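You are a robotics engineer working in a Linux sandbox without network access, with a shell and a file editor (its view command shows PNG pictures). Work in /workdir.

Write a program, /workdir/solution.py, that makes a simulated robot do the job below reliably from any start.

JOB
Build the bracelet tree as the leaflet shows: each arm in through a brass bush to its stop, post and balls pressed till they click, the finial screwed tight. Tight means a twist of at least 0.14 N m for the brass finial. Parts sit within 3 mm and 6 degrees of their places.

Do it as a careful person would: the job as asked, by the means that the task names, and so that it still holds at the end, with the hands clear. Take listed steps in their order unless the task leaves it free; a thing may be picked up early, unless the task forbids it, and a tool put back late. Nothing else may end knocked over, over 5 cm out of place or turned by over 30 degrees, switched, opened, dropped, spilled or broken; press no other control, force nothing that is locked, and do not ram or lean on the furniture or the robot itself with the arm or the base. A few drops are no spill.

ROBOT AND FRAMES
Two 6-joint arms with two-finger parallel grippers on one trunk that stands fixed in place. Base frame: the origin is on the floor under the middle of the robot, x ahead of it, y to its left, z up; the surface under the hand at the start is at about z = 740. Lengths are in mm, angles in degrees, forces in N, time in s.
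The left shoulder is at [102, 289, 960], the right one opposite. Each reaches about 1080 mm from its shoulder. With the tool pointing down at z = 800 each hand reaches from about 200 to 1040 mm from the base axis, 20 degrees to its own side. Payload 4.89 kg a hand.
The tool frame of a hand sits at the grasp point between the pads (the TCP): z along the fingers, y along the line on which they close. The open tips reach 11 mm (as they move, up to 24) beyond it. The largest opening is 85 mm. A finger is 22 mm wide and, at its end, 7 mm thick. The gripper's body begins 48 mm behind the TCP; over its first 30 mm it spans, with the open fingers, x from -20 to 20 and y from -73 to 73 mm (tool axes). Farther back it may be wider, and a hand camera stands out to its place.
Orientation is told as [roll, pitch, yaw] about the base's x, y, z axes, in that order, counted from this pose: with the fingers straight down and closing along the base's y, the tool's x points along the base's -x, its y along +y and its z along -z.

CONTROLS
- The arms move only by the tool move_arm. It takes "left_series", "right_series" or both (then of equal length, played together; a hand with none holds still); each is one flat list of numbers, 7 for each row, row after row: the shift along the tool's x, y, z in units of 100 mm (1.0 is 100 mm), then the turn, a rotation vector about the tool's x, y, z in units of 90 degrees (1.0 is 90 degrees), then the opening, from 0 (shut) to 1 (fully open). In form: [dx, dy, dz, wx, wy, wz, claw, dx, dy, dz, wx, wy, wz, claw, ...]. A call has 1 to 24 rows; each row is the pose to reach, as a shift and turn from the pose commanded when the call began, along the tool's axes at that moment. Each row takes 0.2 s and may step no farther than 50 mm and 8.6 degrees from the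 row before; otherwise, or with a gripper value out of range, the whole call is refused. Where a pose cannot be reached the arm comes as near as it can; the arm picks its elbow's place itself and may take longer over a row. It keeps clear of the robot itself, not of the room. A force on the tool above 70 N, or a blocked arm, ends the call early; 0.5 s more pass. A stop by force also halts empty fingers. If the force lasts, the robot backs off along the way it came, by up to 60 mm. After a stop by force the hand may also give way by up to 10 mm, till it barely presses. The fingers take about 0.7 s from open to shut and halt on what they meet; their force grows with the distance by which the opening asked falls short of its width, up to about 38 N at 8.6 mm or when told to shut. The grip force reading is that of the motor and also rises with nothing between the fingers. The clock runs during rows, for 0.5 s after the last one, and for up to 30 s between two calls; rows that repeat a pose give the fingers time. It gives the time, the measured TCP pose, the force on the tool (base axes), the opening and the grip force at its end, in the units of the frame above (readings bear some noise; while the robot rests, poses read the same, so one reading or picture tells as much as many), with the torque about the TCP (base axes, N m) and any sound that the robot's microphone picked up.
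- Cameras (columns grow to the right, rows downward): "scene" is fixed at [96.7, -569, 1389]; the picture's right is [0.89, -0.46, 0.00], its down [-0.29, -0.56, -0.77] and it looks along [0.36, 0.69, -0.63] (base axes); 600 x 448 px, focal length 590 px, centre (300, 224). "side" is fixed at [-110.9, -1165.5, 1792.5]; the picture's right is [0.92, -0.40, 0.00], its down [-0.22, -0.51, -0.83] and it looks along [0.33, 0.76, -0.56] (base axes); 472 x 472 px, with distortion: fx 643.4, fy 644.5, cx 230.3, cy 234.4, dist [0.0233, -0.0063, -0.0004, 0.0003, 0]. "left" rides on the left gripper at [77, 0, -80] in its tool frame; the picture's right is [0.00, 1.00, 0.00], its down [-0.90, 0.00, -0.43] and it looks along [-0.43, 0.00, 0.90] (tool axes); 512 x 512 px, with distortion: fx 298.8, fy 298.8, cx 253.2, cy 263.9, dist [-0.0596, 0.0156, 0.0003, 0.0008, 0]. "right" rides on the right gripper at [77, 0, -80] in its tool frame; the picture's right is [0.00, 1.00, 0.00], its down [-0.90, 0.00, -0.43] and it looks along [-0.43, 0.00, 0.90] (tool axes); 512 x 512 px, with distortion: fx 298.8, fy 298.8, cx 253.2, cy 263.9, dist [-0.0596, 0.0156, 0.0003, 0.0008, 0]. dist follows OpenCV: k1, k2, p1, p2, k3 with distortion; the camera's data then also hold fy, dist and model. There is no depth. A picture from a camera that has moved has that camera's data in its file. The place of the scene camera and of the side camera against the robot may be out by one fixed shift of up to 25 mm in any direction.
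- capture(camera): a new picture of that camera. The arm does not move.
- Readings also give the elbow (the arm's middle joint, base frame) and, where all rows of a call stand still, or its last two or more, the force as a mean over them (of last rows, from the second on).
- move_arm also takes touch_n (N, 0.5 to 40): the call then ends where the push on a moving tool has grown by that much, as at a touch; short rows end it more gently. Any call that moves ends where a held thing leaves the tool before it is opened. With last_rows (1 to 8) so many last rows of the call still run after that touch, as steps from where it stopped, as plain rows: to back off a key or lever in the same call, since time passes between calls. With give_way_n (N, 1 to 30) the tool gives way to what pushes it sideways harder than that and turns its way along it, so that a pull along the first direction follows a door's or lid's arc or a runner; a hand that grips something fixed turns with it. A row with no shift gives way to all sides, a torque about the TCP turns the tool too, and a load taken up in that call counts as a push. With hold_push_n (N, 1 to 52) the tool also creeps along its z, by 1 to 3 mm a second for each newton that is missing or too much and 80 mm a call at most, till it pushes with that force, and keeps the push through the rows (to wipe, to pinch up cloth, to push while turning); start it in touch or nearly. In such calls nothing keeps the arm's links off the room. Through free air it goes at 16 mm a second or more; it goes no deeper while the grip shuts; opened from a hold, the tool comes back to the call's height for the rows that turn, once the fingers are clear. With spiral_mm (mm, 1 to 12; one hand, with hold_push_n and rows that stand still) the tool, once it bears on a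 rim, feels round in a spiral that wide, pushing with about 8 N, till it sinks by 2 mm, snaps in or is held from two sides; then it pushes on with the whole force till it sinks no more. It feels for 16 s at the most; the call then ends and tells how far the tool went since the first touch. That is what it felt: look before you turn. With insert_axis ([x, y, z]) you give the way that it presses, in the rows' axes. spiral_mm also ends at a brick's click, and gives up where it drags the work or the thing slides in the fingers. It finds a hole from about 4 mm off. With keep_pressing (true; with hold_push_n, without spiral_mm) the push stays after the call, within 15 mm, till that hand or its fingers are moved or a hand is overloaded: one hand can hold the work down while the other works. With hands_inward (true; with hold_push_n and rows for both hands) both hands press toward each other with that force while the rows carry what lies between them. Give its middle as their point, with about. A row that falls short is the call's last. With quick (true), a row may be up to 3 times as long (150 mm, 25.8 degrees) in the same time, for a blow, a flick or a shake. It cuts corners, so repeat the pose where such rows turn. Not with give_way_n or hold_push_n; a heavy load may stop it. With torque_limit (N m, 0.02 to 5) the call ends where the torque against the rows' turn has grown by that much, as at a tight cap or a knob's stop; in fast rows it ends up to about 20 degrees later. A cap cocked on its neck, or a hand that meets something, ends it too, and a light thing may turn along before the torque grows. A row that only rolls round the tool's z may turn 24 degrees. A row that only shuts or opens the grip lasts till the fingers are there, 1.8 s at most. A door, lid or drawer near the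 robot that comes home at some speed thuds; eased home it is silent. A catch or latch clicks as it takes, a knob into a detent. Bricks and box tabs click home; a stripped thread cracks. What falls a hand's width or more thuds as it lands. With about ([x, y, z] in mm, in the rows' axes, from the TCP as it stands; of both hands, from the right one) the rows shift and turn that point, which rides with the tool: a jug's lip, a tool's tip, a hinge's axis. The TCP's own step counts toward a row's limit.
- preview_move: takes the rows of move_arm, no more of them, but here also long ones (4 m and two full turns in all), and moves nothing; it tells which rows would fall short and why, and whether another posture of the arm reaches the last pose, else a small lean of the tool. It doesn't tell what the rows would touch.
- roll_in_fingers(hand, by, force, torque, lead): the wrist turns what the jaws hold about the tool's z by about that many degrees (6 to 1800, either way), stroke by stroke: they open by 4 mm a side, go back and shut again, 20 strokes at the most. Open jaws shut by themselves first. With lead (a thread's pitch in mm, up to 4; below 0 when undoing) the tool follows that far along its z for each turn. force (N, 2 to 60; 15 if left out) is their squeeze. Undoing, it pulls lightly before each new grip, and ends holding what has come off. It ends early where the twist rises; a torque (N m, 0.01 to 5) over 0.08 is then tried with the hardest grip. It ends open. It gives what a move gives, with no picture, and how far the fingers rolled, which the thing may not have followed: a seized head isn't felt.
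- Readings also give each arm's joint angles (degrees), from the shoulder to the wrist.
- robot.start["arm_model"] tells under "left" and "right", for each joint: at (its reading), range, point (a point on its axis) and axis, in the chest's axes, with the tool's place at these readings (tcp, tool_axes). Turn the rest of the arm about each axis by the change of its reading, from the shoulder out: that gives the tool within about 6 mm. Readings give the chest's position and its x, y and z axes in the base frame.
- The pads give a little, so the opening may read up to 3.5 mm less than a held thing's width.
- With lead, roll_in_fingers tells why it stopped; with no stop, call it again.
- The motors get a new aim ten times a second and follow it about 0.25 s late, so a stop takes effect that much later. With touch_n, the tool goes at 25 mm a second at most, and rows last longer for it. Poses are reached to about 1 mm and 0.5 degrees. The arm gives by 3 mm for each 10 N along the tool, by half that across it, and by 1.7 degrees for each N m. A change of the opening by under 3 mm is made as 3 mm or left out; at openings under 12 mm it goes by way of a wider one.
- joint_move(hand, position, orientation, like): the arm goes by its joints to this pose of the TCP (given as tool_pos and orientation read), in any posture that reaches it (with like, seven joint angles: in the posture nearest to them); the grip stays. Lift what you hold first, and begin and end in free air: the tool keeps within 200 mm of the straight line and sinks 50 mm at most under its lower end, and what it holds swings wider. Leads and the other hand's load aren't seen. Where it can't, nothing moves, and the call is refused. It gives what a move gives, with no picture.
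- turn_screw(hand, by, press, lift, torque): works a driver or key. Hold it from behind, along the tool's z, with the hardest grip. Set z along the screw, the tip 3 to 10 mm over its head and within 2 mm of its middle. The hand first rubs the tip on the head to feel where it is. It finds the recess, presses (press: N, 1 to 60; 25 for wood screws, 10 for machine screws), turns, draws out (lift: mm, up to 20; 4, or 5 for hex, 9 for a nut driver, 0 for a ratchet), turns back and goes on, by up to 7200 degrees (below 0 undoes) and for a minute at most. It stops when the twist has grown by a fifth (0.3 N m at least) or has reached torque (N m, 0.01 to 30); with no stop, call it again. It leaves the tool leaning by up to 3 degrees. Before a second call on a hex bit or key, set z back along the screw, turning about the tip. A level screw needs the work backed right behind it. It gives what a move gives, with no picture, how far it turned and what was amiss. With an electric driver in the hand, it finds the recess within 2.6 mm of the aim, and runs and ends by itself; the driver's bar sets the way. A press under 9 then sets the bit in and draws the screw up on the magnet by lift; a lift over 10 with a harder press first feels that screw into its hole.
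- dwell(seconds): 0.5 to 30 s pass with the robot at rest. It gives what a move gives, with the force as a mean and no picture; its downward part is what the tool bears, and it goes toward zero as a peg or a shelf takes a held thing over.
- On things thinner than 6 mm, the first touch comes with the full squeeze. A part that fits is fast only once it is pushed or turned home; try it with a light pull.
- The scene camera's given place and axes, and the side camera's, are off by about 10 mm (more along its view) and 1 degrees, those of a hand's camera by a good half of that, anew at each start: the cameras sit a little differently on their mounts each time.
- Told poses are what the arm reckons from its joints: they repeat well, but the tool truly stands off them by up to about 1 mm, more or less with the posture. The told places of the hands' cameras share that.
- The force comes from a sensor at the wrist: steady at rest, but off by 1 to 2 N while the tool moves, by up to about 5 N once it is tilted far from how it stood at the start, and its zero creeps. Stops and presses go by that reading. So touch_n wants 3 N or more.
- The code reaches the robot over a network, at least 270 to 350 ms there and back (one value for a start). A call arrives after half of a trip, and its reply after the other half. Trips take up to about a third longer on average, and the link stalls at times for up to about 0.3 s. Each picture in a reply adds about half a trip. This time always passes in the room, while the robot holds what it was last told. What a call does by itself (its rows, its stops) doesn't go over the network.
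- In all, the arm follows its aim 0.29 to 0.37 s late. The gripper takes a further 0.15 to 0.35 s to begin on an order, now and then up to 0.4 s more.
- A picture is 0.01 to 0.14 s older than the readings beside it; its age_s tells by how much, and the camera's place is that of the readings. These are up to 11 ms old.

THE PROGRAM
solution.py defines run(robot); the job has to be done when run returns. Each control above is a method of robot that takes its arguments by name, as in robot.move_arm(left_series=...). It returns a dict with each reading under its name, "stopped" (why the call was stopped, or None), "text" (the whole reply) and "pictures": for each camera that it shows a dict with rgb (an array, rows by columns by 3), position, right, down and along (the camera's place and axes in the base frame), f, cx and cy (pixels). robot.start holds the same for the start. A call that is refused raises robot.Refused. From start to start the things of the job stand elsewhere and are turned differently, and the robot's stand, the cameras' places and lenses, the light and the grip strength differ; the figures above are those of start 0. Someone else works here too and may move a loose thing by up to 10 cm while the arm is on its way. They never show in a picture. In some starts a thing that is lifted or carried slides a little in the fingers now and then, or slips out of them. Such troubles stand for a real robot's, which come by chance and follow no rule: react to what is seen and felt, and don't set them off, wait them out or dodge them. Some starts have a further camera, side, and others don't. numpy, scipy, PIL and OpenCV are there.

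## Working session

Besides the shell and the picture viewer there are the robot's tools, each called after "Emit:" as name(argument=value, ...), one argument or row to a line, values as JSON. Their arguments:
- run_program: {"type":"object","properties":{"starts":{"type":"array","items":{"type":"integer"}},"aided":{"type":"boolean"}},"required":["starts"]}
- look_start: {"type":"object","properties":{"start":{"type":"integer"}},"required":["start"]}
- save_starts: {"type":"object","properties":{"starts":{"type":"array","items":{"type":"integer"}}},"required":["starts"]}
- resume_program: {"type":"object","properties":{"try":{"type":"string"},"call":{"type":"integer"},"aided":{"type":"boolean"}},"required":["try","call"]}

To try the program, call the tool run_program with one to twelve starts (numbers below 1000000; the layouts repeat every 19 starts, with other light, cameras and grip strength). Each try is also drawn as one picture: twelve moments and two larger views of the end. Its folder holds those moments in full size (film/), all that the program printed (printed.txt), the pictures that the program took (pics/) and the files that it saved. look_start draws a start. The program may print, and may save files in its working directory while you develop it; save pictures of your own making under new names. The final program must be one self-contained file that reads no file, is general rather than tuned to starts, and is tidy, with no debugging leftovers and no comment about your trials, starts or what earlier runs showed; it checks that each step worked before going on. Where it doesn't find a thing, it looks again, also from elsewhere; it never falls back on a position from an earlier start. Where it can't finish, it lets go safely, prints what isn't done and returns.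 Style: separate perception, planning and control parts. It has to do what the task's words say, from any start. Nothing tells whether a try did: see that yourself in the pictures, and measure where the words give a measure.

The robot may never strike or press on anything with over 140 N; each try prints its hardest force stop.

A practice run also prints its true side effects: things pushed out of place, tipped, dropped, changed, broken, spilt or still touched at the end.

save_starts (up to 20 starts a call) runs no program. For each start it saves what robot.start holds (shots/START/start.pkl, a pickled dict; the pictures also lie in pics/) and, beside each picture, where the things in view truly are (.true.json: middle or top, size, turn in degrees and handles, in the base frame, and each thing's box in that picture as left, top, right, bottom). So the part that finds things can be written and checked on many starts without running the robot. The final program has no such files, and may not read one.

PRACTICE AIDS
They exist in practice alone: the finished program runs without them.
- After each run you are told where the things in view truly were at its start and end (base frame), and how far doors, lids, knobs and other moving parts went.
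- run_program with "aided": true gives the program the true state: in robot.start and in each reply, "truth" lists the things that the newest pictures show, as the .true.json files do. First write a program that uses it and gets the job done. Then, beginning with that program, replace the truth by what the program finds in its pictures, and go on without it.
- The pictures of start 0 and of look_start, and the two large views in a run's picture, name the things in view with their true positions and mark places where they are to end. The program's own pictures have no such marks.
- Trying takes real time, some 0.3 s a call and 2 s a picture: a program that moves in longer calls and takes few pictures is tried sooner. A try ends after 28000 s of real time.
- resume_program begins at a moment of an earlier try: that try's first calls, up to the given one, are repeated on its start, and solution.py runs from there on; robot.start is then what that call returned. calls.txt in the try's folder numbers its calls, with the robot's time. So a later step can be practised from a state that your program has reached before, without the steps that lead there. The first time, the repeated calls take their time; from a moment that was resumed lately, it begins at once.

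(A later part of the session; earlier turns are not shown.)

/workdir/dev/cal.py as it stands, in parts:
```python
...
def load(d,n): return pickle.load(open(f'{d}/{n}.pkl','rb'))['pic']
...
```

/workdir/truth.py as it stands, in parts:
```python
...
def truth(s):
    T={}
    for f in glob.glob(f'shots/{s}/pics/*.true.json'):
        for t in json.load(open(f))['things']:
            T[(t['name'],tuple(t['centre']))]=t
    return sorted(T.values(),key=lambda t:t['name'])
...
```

```bash
cd /workdir; cat dev/base.py dev/base2.py; for f in dev/e2.py dev/e3.py dev/e4.py dev/e5.py dev/e6.py dev/e7.py; do echo "## $f"; cat $f; done; cat truth.py pm.py
```

```text
import math, time, pickle, os
import numpy as np
import cv2
from scipy.spatial.transform import Rotation as Rot

R0 = np.diag([-1.0, 1.0, -1.0])
def rpy(r,p,y): return Rot.from_euler('xyz',[r,p,y],degrees=True).as_matrix()@R0
def to_rpy(R): return Rot.from_matrix(R@R0).as_euler('xyz',degrees=True)
class Bot:
    def __init__(s,robot):
        s.r=robot; s.last=robot.start; s.grip={h:min(1,robot.start[h+'_opening']/85) for h in('left','right')}
    def pose(s,h): return np.array(s.last[h+'_tool_pos'],float), rpy(*s.last[h+'_orientation'])
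    def take(s,rep):
        s.last={**s.last,**rep}; return rep
    def go(s,h,p,R=None,grip=None,step=40,ang=8,**kw):
        p=np.array(p,float)
        while True:
            p0,Ra=s.pose(h)
            if R is None: R=Ra
            if grip is not None: s.grip[h]=grip
            d=Ra.T@(p-p0); w=Rot.from_matrix(Ra.T@R).as_rotvec(degrees=True)
            n=max(1,int(math.ceil(max(np.linalg.norm(d)/step,np.linalg.norm(w)/ang))))
            rows=[]
            for i in range(1,min(n,24)+1):
                rows+=list(d*i/n/100)+list(w*i/n/90)+[s.grip[h]]
            rep=s.take(s.r.move_arm(**{h+'_series':[float(x) for x in rows]},**kw))
            if n<=24 or rep['stopped']: return rep
    def cap(s,c):
        rep=s.take(s.r.capture(camera=c)); return rep['pictures'][c]
def unit(v): v=np.array(v,float); return v/np.linalg.norm(v)
def frame(z,x):
    z=unit(z); x=np.array(x,float); x=unit(x-z*(x@z)); return np.column_stack([x,np.cross(z,x),z])
CAMP=np.array([77,0,-80.]); CA=math.atan2(0.4312,0.9023)
CAMR=np.column_stack([[0,1,0],[-math.cos(CA),0,-math.sin(CA)],[-math.sin(CA),0,math.cos(CA)]])
def look(target,dist,az,el,roll=0):
    """camera looks at target along azimuth az, el degrees below level"""
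    a,e=math.radians(az),math.radians(el)
    al=np.array([math.cos(a)*math.cos(e),math.sin(a)*math.cos(e),-math.sin(e)])
    rt=np.array([-math.sin(a),math.cos(a),0]); dn=np.cross(al,rt)
    Rc=np.column_stack([rt,dn,al])@Rot.from_euler('z',roll,degrees=True).as_matrix()
    R=Rc@CAMR.T
    return np.array(target)-al*dist-R@CAMP,R
def ik(h,p,R):
    s=1 if h=='left' else -1
    base=np.array([60,420.*s,960]); z=R[:,2]; W=p-242*z; d=W-base; r=math.hypot(d[0],d[1])
    if r<135: return None
    phi=math.atan2(d[1],d[0])+s*math.asin(134/r)
    er=np.array([math.cos(phi),math.sin(phi),0]); el=np.array([-er[1],er[0],0])
    a=unit(np.cross(z,el)); w=d-100*a; u,v=w@er,w[2]; c=(u*u+v*v-425**2-392**2)/(2*425*392)
    if abs(c)>1: return None
    q3=math.acos(c); q2=math.atan2(u,v)-math.atan2(392*math.sin(q3),425+392*c)
    ta=math.atan2(a@er,a[2]); 
    if ta<-math.pi/2: ta+=2*math.pi
    q7=-s*math.atan2(np.cross(a,-R[:,0])@z,a@-R[:,0])
    return np.degrees([-s*phi,q2,q3,q2+q3+math.pi/2-ta,math.acos(-s*(z@el)),q7])
def snap(b,h,p,R,name=None,grip=None):
    q=ik(h,p,R)
    r=b.go(h,p,R,grip=grip); b.take(b.r.dwell(seconds=0.5))
    pp,RR=b.pose(h)
    print(name,'err',np.round(pp-p,1),round(np.degrees(Rot.from_matrix(RR.T@R).magnitude()),2),r['stopped'],None if q is None else np.round(q),b.last[h+'_joint angles'])
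    return shot(b,h,name)
def shot(b,c,name):
    pic=b.cap(c)
    if name: pickle.dump({'pic':pic,'rd':{k:v for k,v in b.last.items() if k not in('pictures','arm_model')}},open(name+'.pkl','wb'))
    return pic
exec(open('/workdir/dev/base.py').read())
from scipy.spatial.transform import Slerp
np.set_printoptions(precision=2,suppress=True,linewidth=200)
Z=np.array([0,0,1.])
def azv(a): return np.array([math.cos(math.radians(a)),math.sin(math.radians(a)),0])
def rot(axis,deg): return Rot.from_rotvec(unit(axis)*deg,degrees=True).as_matrix()
class B(Bot):
    def __init__(s,robot):
        Bot.__init__(s,robot); s.cmd={h:s.pose(h) for h in('left','right')}
        for h in s.grip:
            if s.last[h+'_finger_force']>8: s.grip[h]=0
    def sync(s,h): s.cmd[h]=s.pose(h)
    def rows(s,h,poses):
        p0,Ra=s.cmd[h]; out=[]
        for p,R in poses: out+=list(Ra.T@(p-p0)/100)+list(Rot.from_matrix(Ra.T@R).as_rotvec(degrees=True)/90)+[s.grip[h]]
        return [float(x) for x in out]
    def path(s,h,p,R,step=40,ang=7.5):
        p0,Ra=s.cmd[h]; p=np.array(p,float)
        q0,q1=ik(h,p0,Ra),ik(h,p,R)
        n=max(1,int(math.ceil(max(np.linalg.norm(p-p0)/step,np.degrees(Rot.from_matrix(Ra.T@R).magnitude())/ang))))
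        while True:
            out=[]
            for t in np.arange(1,n+1)/n:
                pp=p0+(p-p0)*t; Rt=Slerp([0,1],Rot.from_matrix([Ra,R]))(t).as_matrix()
                if n>3:
                    z=unit(Ra[:,2]*(1-t)+R[:,2]*t); Rt=frame(z,Rt[:,0]); q=ik(h,pp,Rt)
                    Rt=Rt@rot([0,0,1],(q0[5]+(q1[5]-q0[5])*t-q[5])*(1 if h=='right' else -1))
                out.append((pp,Rt))
            Rs=[Ra]+[o[1] for o in out]
            if max(np.degrees(Rot.from_matrix(a.T@b).magnitude()) for a,b in zip(Rs,Rs[1:]))<8.3: return out
            n+=2
    def go(s,h,p,R=None,grip=None,step=40,ang=7.5,hold=1,tag=None,**kw):
        if R is None: R=s.cmd[h][1]
        if grip is not None: s.grip[h]=grip
        P=s.path(h,p,R,step,ang); P+=[P[-1]]*hold
        while P:
            c,P=P[:24],P[24:]
            rep=s.take(s.r.move_arm(**{h+'_series':s.rows(h,c)},**kw)); s.cmd[h]=c[-1]
            if rep['stopped']: s.sync(h); break
        if tag or rep['stopped']: s.show(h,tag,rep,(np.array(p),R))
        return rep
    def show(s,h,tag,rep,want=None):
        p,R=s.pose(h); w=want or s.cmd[h]
        extra={k:v for k,v in rep.items() if not(k.startswith('left') or k.startswith('right') or k.startswith('chest') or k in('text','time','truth','pictures','stopped'))}
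        lines=[l for l in rep['text'].split('\n') if not(l.startswith(('left','right','chest','time')))]
        print(f"[{tag}] {h} t={rep['time']} p={p} e={p-w[0]} r={Rot.from_matrix(R@w[1].T).as_rotvec(degrees=True)} F={np.array(s.last[h+'_ft_force'])} M={np.array(s.last[h+'_wrist_torque'])} o={s.last[h+'_opening']} g={s.last[h+'_finger_force']}",rep['stopped'] or '',extra or '',lines or '')
    def rel(s,h,d,**kw): return s.go(h,s.cmd[h][0]+np.array(d),**kw)
    def fingers(s,h,g,tag=None): return s.rel(h,[0,0,0],grip=g,hold=2,tag=tag)
    def things(s,c='scene',names=None,name=None):
        shot(s,c,name)
        T=s.last.get('truth'); T=T['things'] if isinstance(T,dict) else T
        for t in T or []:
            if names and any(n in t['name'] for n in names): print('    ',{k:v for k,v in t.items() if k not in('box','size')})
        return T
def tilt(az,th):
    s,c=math.sin(math.radians(th)),math.cos(math.radians(th)); z=azv(az)*s-Z*c
    return frame(z,-azv(az)*c-Z*s)
def brief(s,h,tag,rep,want=None):
    p,R=s.pose(h); w=want or s.cmd[h]
    f=lambda v,n=1:' '.join(f'{x:.{n}f}' for x in v)
    print(f"[{tag}] {h[0]} p {f(p)} e {f(p-w[0])} r {f(Rot.from_matrix(R@w[1].T).as_rotvec(degrees=True))} F {f(s.last[h+'_ft_force'])} o {s.last[h+'_opening']}",(rep['stopped'] or '')[:50],rep.get('heard',''))
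B.show=brief
def things(s,c='scene',names=None,name=None,zmin=0):
    shot(s,c,name); T=s.last.get('truth'); T=T['things'] if isinstance(T,dict) else T
    print('   ',[(t['name'][-6:],[int(x) for x in t['centre']],int(t['yaw']),t['tilt']) for t in T or [] if any(n in t['name'] for n in names) and (t['centre'][2]>770 or 'foot' in t['name'])])
B.things=things
## dev/e2.py
def run(robot):
    b=Bot(robot)
    b.go('left',[400,520,1120],rpy(0,0,0))
    L=[745,174,860]
    i=0
    for (d,az,el,ro) in [(330,20,40,0),(330,30,45,50),(330,0,50,-50),(280,-15,45,0),(350,35,65,0),(300,10,60,80),(300,10,55,-70)]:
        snap(b,'right',*look(L,d,az,el,ro),f'cr{i}'); i+=1
    b.go('right',[450,-50,1100],rpy(0,0,0))
    i=0
    for (T,d,az,el,ro) in [([568,107,770],200,0,70,0),([568,107,770],200,60,70,0),([387,165,750],190,40,80,0),([387,165,750],190,90,60,0),
       ([355,-37,755],260,90,80,0),([250,-37,755],190,60,65,0),([470,-37,755],190,90,65,0),([480,-37,755],190,140,70,0),([355,-37,755],260,-80,65,0),([318,-161,760],190,0,70,0),([377,-201,760],170,30,55,0),([377,-201,760],170,110,60,0)]:
        p,R=look(T,d,az,el,ro)
        snap(b,'right',p,R,f'or{i}'); i+=1
    b.go('right',[400,-400,1100],rpy(0,0,0))
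    i=0
    for (d,az,el,ro) in [(330,-20,40,0),(330,-30,45,50),(330,0,50,-50),(280,15,45,0),(350,-35,65,0),(300,-10,60,70),(300,-10,55,-80)]:
        snap(b,'left',*look(L,d,az,el,ro),f'cl{i}'); i+=1
    b.go('left',[450,377,1050],rpy(0,0,0))
    i=0
    for (T,d,az,el,ro) in [([375,377,765],220,0,90,0),([375,377,765],220,-90,75,0),([375,300,765],190,80,60,0),([450,377,765],180,0,70,0),([300,377,765],180,-30,70,0)]:
        snap(b,'left',*look(T,d,az,el,ro),f'ol{i}'); i+=1
    b.go('left',[400,450,1100],rpy(0,0,0))
    b.go('right',[400,0,1000],rpy(0,0,0))
    snap(b,'left',*look([400,0,1060],330,-90,8,0),'g0')
    b.go('right',[400,0,1000],rpy(0,0,0),grip=0)
    b.take(robot.dwell(seconds=1.5));shot(b,'left','g1');shot(b,'right','g1r')
    b.go('right',[400,0,1000],rpy(0,0,90),grip=0)
    b.take(robot.dwell(seconds=0.5));shot(b,'left','g2')
    b.go('right',[400,0,1000],rpy(0,0,90),grip=0.35)
    b.take(robot.dwell(seconds=1.5));shot(b,'left','g3');shot(b,'right','g3r')
    b.go('right',[400,0,1000],rpy(0,0,90),grip=1)
    b.take(robot.dwell(seconds=1.5));shot(b,'left','g4');shot(b,'scene','g4s')
    b.go('right',[400,0,1000],rpy(0,0,-90),grip=0.55)
    b.take(robot.dwell(seconds=1.5));shot(b,'left','g5')
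## dev/e3.py
exec(open('/workdir/dev/base2.py').read())
def run(robot):
    b=B(robot)
    b.go('left',[400,500,1100],rpy(0,0,0),tag='l')
    u=azv(-2.6); c=np.array([355,-37,755.]); sh=c-122.3*u
    R=frame(-Z-u,-u+Z); g=sh+103*u+Z*10
    b.go('right',g+Z*100,R,grip=.7,tag='above')
    b.go('right',g+Z*20,R,tag='above')
    b.go('right',g,R,step=10,tag='at')
    b.fingers('right',0,'shut'); shot(b,'right','p0')
    b.rel('right',Z*30,step=10,tag='lift')
    b.rel('right',Z*150,tag='lift')
    # post frame in tool frame
    P=np.column_stack([np.cross(Z,u),Z,u])  # B, A, up
    Rp=R.T@P; pp=R.T@(sh-g)
    Pw=np.column_stack([azv(100),azv(190),Z]); Rt=Pw@Rp.T
    tgt=np.array([568,107,770.])-Rt@pp
    b.go('right',tgt+[-100,-60,80],Rt,tag='turned')
    b.go('right',tgt+Z*60,Rt,tag='over')
    b.go('right',tgt+Z*25,Rt,step=10,tag='over'); b.things('scene',['post','foot'],'p1'); shot(b,'right','p1r')
    for i in range(16):
        r=b.rel('right',-Z*(2 if i<12 else 3),tag=f'down{i}')
    b.things('scene',['post','foot'],'p2')
## dev/e4.py
exec(open('/workdir/dev/base2.py').read())
def tilt(az,th,below=True):
    s,c=math.sin(math.radians(th)),math.cos(math.radians(th)); z=azv(az)*s-Z*c
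    return frame(z,-azv(az)*c-Z*s)
def run(robot):
    b=B(robot); h='right'
    b.rel(h,Z*11,step=5,tag='unload'); b.sync(h)
    b.fingers(h,.65,'open')
    b.rel(h,-b.cmd[h][1][:,2]*120,tag='back')
    F=np.array([568,107,770.])
    R=tilt(22,45); c=np.array([387,165.3,740]); g=c+Z*25.5-azv(22)*7
    b.go(h,g+Z*100,R,grip=.75,tag='above'); b.go(h,g+Z*20,R); b.go(h,g,R,step=10,tag='at'); shot(b,h,'c0')
    b.fingers(h,0,'shut'); b.rel(h,Z*30,step=10,tag='lift'); shot(b,h,'c1')
    b.rel(h,Z*300); R=tilt(10,45); g=F+Z*25.5-azv(10)*7
    b.go(h,g+Z*290,R,tag='over'); b.go(h,g+Z*257,R,step=10,tag='over'); b.things('scene',['collar','post'],'c2'); shot(b,h,'c2r')
    for i in range(6): b.rel(h,-Z*3,tag=f'down{i}')
    for i in range(6): b.rel(h,-Z*38,step=10,touch_n=8,tag=f'slide{i}')
    b.things('scene',['collar','post'],'c3')
    b.rel(h,-Z*20,step=2,touch_n=4,tag='land')
    b.fingers(h,.75,'open'); b.rel(h,-b.cmd[h][1][:,2]*120,tag='back'); b.things('scene',['collar','post','foot'],'c4')
    b.go(h,[400,-200,1050],rpy(0,0,0))
    h='left'
    for k,(c,hz) in enumerate([([369,293.3,765],70),([372,335.2,765],150)]):
        u=azv(-4); R=tilt(-4,33); g=np.array(c)-36.5*u+Z*17
        b.go(h,g+Z*100,R,grip=.33,tag='above'); b.go(h,g+Z*25,R); b.go(h,g,R,step=8,tag='at'); shot(b,h,f'a0{k}')
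        b.fingers(h,0,'shut'); b.rel(h,Z*30,step=10,tag='lift'); shot(b,h,f'a1{k}');b.rel(h,Z*100)
        u=azv(-80); R=tilt(-80,33); g=F+Z*hz+u*(-6.5-36.5)+Z*17
        b.go(h,g-u*140,R,tag='before'); b.go(h,g-u*101,R,step=10,tag='before'); shot(b,h,f'a2{k}'); b.things('scene',['cross arm'],f'a2s{k}')
        for i in range(7): b.rel(h,u*3,tag=f'in{i}')
        for i in range(4): b.rel(h,u*19,step=4,touch_n=8,tag=f'in{i}')
        for i in range(6): b.rel(h,u*2,tag=f'end{i}')
        b.things('scene',['cross arm','foot'],f'a3s{k}')
        if k==0:
            for i in range(8): b.rel(h,-u*3,tag=f'pull{i}')
            b.things('scene',['cross arm','foot'])
            for i in range(8): b.rel(h,u*3,tag=f'push{i}')
        b.rel(h,-u*5,tag='ease')
        b.fingers(h,.4,'open'); b.rel(h,-b.cmd[h][1][:,2]*80,tag='back'); b.things('scene',['cross arm','foot','post'],f'a4s{k}')
## dev/e5.py
exec(open('/workdir/dev/base2.py').read())
def run(robot):
    b=B(robot); h='left'; F=np.array([568.6,107,770.]); W=['cross','foot']
    r=robot.preview_move(left_series=b.rows(h,[(np.array([333,296,882.]),tilt(-4,33))])); print(r)
    for k,(c,hz) in enumerate([([369,293.3,765],70),([372,335.2,765],150),([375,377,765],230)]):
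        u=azv(-4); R=tilt(-4,0); g=np.array(c)-27.2*u+Z*14
        b.go(h,g+Z*100,R,grip=.33); b.go(h,g+Z*25,R); b.go(h,g,R,step=8,tag='at'); shot(b,h,f'a0{k}')
        b.fingers(h,0,'shut'); b.rel(h,Z*30,step=10); shot(b,h,f'a1{k}');b.rel(h,Z*(100+hz))
        u=azv(-80); R=tilt(-80,0); g=F+Z*hz+u*(-6.5-27.2)+Z*14
        b.go(h,g-u*140,R); b.go(h,g-u*101,R,step=10,tag='before'); shot(b,h,f'a2{k}'); b.things('scene',W,f'a2s{k}')
        for i in range(3): b.rel(h,u*6,step=3,tag=f'in{i}')
        for i in range(2): b.rel(h,u*19,step=4,tag=f'in{i}')
        b.fingers(h,.35); b.things('scene',W)
        R=tilt(-80,40); g=F+Z*hz+u*(-6.5-42)+Z*11
        b.go(h,g-u*45,R); b.fingers(h,0,'shut')
        for i in range(2): b.rel(h,u*20,step=4,tag=f'in{i}')
        for i in range(4): b.rel(h,u*2.5,tag=f'end{i}')
        b.things('scene',W,f'a3s{k}')
        if k==0:
            for i in range(4): b.rel(h,-u*5,tag=f'pull{i}')
            b.things('scene',W)
            b.rel(h,u*20,step=3,tag='push')
        b.rel(h,-u*4,tag='ease')
        b.fingers(h,.4); b.rel(h,-b.cmd[h][1][:,2]*80); b.things('scene',W,f'a4s{k}')
        b.rel(h,[0,120,60])
## dev/e6.py
exec(open('/workdir/dev/base2.py').read())
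def both(b,dl,dr,n=1,tag=None,**kw):
    P={h:[(b.cmd[h][0]+np.array(d)*min(1,(i+1)/n),b.cmd[h][1]) for i in range(n+1)] for h,d in(('left',dl),('right',dr))}
    r=b.take(b.r.move_arm(left_series=b.rows('left',P['left']),right_series=b.rows('right',P['right']),**kw))
    for h in P: b.cmd[h]=P[h][-1]
    print(tag,'L',b.pose('left')[0],b.last['left_ft_force'],'R',b.pose('right')[0],b.last['right_ft_force'],r['stopped'] or '',r.get('heard',''))
def run(robot):
    b=B(robot); F=np.array([569.6,104.2,770.]); W=['cross','foot','ball']; u=azv(-79.5)
    for k,(c,hz,out,off) in enumerate([([387,-142,757],230,10.5,[0,0,0]),([323,-131,757],150,10.5,[1.5,0,0])]):
        h='right'; R=tilt(0,-45); bt=np.array([-5.7,0,18.7]); g=np.array(c)-R@bt
        b.go(h,g+Z*100,R,grip=.5); b.go(h,g+Z*25,R); b.go(h,g,R,step=8,tag='at'); shot(b,h,f'b0{k}')
        b.fingers(h,0,'shut'); b.rel(h,Z*20,step=5,tag='lift'); shot(b,h,f'b1{k}'); b.rel(h,Z*200)
        h='left'; R=tilt(-79.5,55); K=F+Z*hz-u*(83.5+out)-Z*4; g=K-R@[0,0,12]
        b.go(h,g-R[:,2]*60,R,grip=.5); b.go(h,g,R,step=10); shot(b,h,f'k0{k}'); b.fingers(h,0,'knob'); 
        b.rel(h,Z*3.5+u*out,step=3,tag='seat'); shot(b,h,f'k1{k}')
        h='right'; R=tilt(100.5,45); g=F+Z*(hz-.5)+u*83.5-R@bt+off
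        b.go(h,g+u*70+[-30,0,0],R); shot(b,h,f'b2{k}'); b.go(h,g+u*30+[0,0,-30],R); shot(b,h,f'b3{k}'); b.go(h,g+u*13,R,step=10,tag='before'); b.things('scene',W,f's{k}'); shot(b,h,f'b4{k}')
        for i in range(6): both(b,[0,0,0],-u*2,tag=f'in{i}')
        for i in range(7): both(b,u*1.5,-u*1.5,tag=f'pr{i}')
        b.things('scene',W)
        both(b,-u*10.5,u*9.5,n=4,tag='ease')
        b.fingers('right',.5); b.rel('right',u*60); b.fingers('left',.5); b.rel('left',-u*80); b.things('scene',W,f't{k}')
        b.rel('right',u*80+[-100,0,0])
## dev/e7.py
exec(open('/workdir/dev/base2.py').read())
def run(robot):
    b=B(robot); F=np.array([570,103.3,770.]); W=['cross','foot','fini']; h='right'
    b.rel(h,Z*180); R=tilt(99,0); b.go(h,F+Z*320,R,grip=.6); b.go(h,F+Z*254,R,step=10); b.fingers(h,0,'shut')
    for a in (90,60,30,9):
        b.go(h,F+Z*254,tilt(a,0),ang=3,tag='turn'); print(b.last['right_wrist_torque'])
    b.fingers(h,.6); b.rel(h,Z*70); b.things('scene',W)
    R=tilt(-9,0); g=np.array([377,-201,773.])
    b.go(h,g+Z*330,R,grip=.55); b.go(h,g+Z*30,R); b.go(h,g,R,step=8); b.fingers(h,0,'shut'); b.rel(h,Z*20,step=5,tag='lift'); shot(b,h,'f0'); b.rel(h,Z*310)
    T=b.things('scene',W); T=b.last['truth']; c=[t for t in T if 'post' in t['name']][0]['centre']
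    g=np.array([c[0],c[1],1024+25.]); b.go(h,g+Z*40,R); b.go(h,g+Z*14,R,step=8,tag='over'); shot(b,h,'f1')
    for i in range(6): b.rel(h,-Z*2,tag='down')
    b.things('scene',W)
    for i in range(5):
        r=b.take(robot.roll_in_fingers(hand=h,by=[360,720,720,1800,720][i],force=20,torque=0.18,lead=1.0)); b.sync(h); b.show(h,'roll',r); print([l for l in r['text'].split('\n') if not l.startswith(('left','right_','chest','time'))],r['stopped'],r['right_wrist_torque'],r['time']); b.things('scene',W)
        if 'twist' in r['text']: break
    shot(b,h,'f2'); b.rel(h,Z*50)
import json,glob,sys
def truth(s):
    T={}
    for f in glob.glob(f'shots/{s}/pics/*.true.json'):
        for t in json.load(open(f))['things']:
            T[(t['name'],tuple(t['centre']))]=t
    return sorted(T.values(),key=lambda t:t['name'])
if __name__=='__main__':
  for s in range(19):
    print('--',s)
    seen={}
    for t in truth(s):
        seen.setdefault(t['name'],[]).append(t)
    for n,l in seen.items():
        t=l[0]
        print('  ',n,len(l),[int(x) for x in t['centre']],[int(x) for x in t['size']],t['yaw'],t['tilt'],t['foot_top_z'], {k:v for k,v in t.items() if k not in('name','centre','size','yaw','tilt','foot_top_z','box')} or '')
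import sys,pickle
from PIL import Image, ImageDraw
# pm.py out cols rot scale dir names...
out=sys.argv[1]; cols=int(sys.argv[2]); rot=int(sys.argv[3]); sc=float(sys.argv[4]); d=sys.argv[5]; fs=sys.argv[6:]
ims=[]
for f in fs:
    p=pickle.load(open(f'{d}/{f}.pkl','rb')); p=p.get('pic',p)
    im=Image.fromarray(p['rgb'])
    if im.width==512: im=im.rotate(rot)
    ims.append(im.resize((int(im.width*sc),int(im.height*sc)),Image.LANCZOS))
w=max(i.width for i in ims);h=max(i.height for i in ims)
W=Image.new('RGB',(w*cols,h*((len(ims)+cols-1)//cols)))
for i,im in enumerate(ims):
    ImageDraw.Draw(im).text((3,3),fs[i],fill=(255,255,0))
    W.paste(im,((i%cols)*w,(i//cols)*h))
W.save(out)
```

View /workdir/start0/pics/000_scene.png

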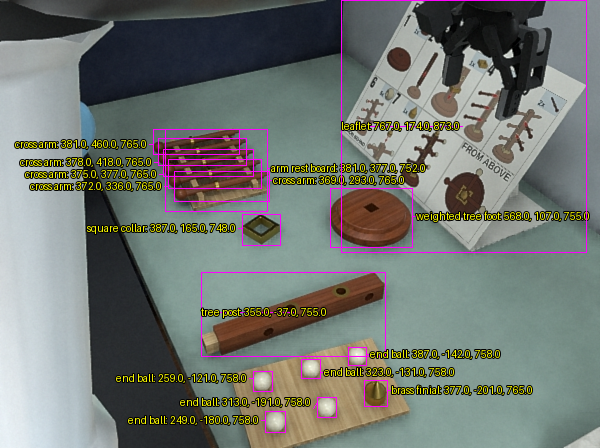

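```bash
cd /workdir; python3 - <<'E'
from truth import truth
import pickle,numpy as np
for s in range(19):
    T=truth(s); st=pickle.load(open(f'shots/{s}/start.pkl','rb'))
    o=[]
    seen=set()
    for t in T:
        n=t['name']
        if n in seen or n in('end ball','cross arm','brass finial'): continue
        seen.add(n); o.append(f"{n.split()[-1]} {int(t['centre'][0])},{int(t['centre'][1])}/{int(t['yaw'])}")
    print(s,'; '.join(o),'| L',[int(x) for x in st['left_tool_pos']],'R',[int(x) for x in st['right_tool_pos']], [int(x) for x in st['chest position']])
print(st.keys()); print(st['arm_model']['left'])
E
```

```text
0 board 381,377/-94; leaflet 767,174/-90; collar 387,165/-68; post 355,-37/-93; foot 568,107/10 | L [610, 454, 1050] R [553, -92, 1079] [0, 0, 960]
1 board 553,641/-64; board 502,-1/-92; collar 457,380/179; post 650,189/-76; foot 636,400/84 | L [405, 527, 1048] R [466, 85, 999] [0, 0, 959]
2 leaflet 722,122/-96; lamp 574,-511/-90; collar 318,41/22; post 403,-163/-87; foot 486,17/121 | L [537, 160, 1047] R [682, -321, 1077] [0, 0, 960]
3 board 424,292/-87; leaflet 710,83/-91; collar 322,11/90; post 355,-113/-95; foot 464,60/105 | L [518, 306, 1047] R [644, -214, 993] [0, 0, 959]
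4 board 512,-358/-64; leaflet 789,91/-81; collar 295,95/-96; post 457,-198/-97; foot 541,-3/-60 | L [641, 254, 1006] R [534, -265, 1000] [0, 0, 959]
5 board 387,456/-109; leaflet 725,71/-93; collar 502,-150/-98; post 445,2/-111; foot 337,194/85 | L [508, 431, 1060] R [561, -11, 1016] [0, 0, 960]
6 board 502,384/-68; leaflet 771,7/-94; collar 291,168/176; post 424,-111/-102; foot 523,68/-115 | L [669, 345, 1000] R [622, -141, 1025] [0, 0, 960]
7 board 483,-234/-96; leaflet 738,118/-97; collar 488,117/39; post 363,-99/-94; foot 328,72/-57 | L [574, 252, 1015] R [613, -152, 1004] [0, 0, 959]
8 board 508,218/-84; leaflet 762,101/-94; collar 313,-364/110; post 426,-164/-82; foot 454,-10/11 | L [524, 199, 1059] R [618, -310, 1083] [0, 0, 960]
9 board 423,366/-87; board 372,-233/-97; collar 267,-11/79; post 434,-93/-92; foot 459,75/156 | L [571, 292, 1057] R [539, -151, 1043] [0, 0, 960]
10 board 393,454/-88; leaflet 738,135/-92; collar 275,232/-109; post 345,-16/-101; foot 528,210/10 | L [607, 462, 1065] R [560, -14, 1064] [0, 0, 960]
11 board 365,346/-69; leaflet 737,147/-86; collar 295,-48/-66; post 443,-165/-84; foot 481,47/-150 | L [583, 269, 1049] R [587, -241, 1075] [0, 0, 959]
12 board 548,212/-95; lamp 624,-611/-90; collar 357,-17/36; post 418,-257/-77; foot 497,-56/21 | L [603, 152, 1049] R [590, -457, 1088] [0, 0, 960]
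13 board 479,-294/-86; lamp 574,-511/-90; collar 334,-10/130; post 405,-166/-87; foot 513,38/-143 | L [505, 242, 1070] R [684, -316, 1001] [0, 0, 960]
14 board 481,284/-100; leaflet 738,136/-101; collar 316,32/-3; post 395,-126/-95; foot 485,44/141 | L [595, 275, 1037] R [660, -245, 1019] [0, 0, 960]
15 board 311,-259/-102; leaflet 730,-58/-79; collar 549,-23/-106; post 350,-118/-94; foot 320,30/18 | L [626, 305, 1053] R [524, -199, 1040] [0, 0, 960]
16 board 398,395/-70; leaflet 753,149/-92; collar 270,170/-70; post 449,-82/-74; foot 430,131/12 | L [545, 481, 1016] R [557, -61, 1065] [0, 0, 960]
17 board 356,325/-88; leaflet 674,-36/-93; collar 474,171/96; post 383,-159/-104; foot 445,28/152 | L [567, 273, 1016] R [523, -200, 1096] [0, 0, 960]
18 leaflet 735,-30/-93; lamp 574,-511/-90; collar 364,162/-48; post 396,-118/-92; foot 339,12/-90 | L [612, 340, 1085] R [567, -223, 1007] [0, 0, 960]
dict_keys(['stopped', 'text', 'time', 'left_tool_pos', 'left_orientation', 'left_ft_force', 'left_wrist_torque', 'left_opening', 'left_finger_force', 'left_joint angles', 'left_elbow', 'right_tool_pos', 'right_orientation', 'right_ft_force', 'right_wrist_torque', 'right_opening', 'right_finger_force', 'right_joint angles', 'right_elbow', 'chest position', 'chest axes', 'pictures', 'arm_model'])
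{'at': [-5.62, 7.2, 0.0, 90.72, 98.01, 90.08, -5.57], 'range': [[-170.0, 170.0], [-95.0, 112.0], [0.0, 0.0], [2.0, 164.0], [-66.0, 273.0], [-170.0, 170.0], [-175.0, 175.0]], 'point': [[60.0, 420.0, 0.0], [73.5, 282.7, 0.0], [73.5, 282.7, 0.0], [113.7, 418.3, 421.6], [500.1, 456.3, 367.6], [512.6, 329.9, 367.6], [612.2, 339.9, 267.7]], 'axis': [[0.0, 0.0, -1.0], [-0.098, 0.9952, 0.0], [0.0, 0.0, 0.0], [-0.098, 0.9952, 0.0], [0.098, -0.9952, 0.0], [0.9952, 0.098, 0.0014], [-0.0012, -0.0016, 1.0]], 'slides': [False, False, False, False, False, False, False], 'tcp': [612.4, 340.1, 125.7], 'tool_axes': [[-1.0, -0.001, -0.0012], [-0.001, 1.0, 0.0016], [0.0012, 0.0016, -1.0]]}
```

```bash
cd /workdir; python3 - <<'E'
import pickle,numpy as np
from PIL import Image, ImageDraw
W=Image.new('RGB',(5*380,4*284))
for s in range(19):
    st=pickle.load(open(f'shots/{s}/start.pkl','rb'))
    im=Image.fromarray(st['pictures']['scene']['rgb']).resize((380,284),Image.LANCZOS); ImageDraw.Draw(im).text((3,3),str(s),fill=(255,255,0))
    W.paste(im,((s%5)*380,(s//5)*284))
W.save('v/a.png')
E
```

```text
(no output)
```

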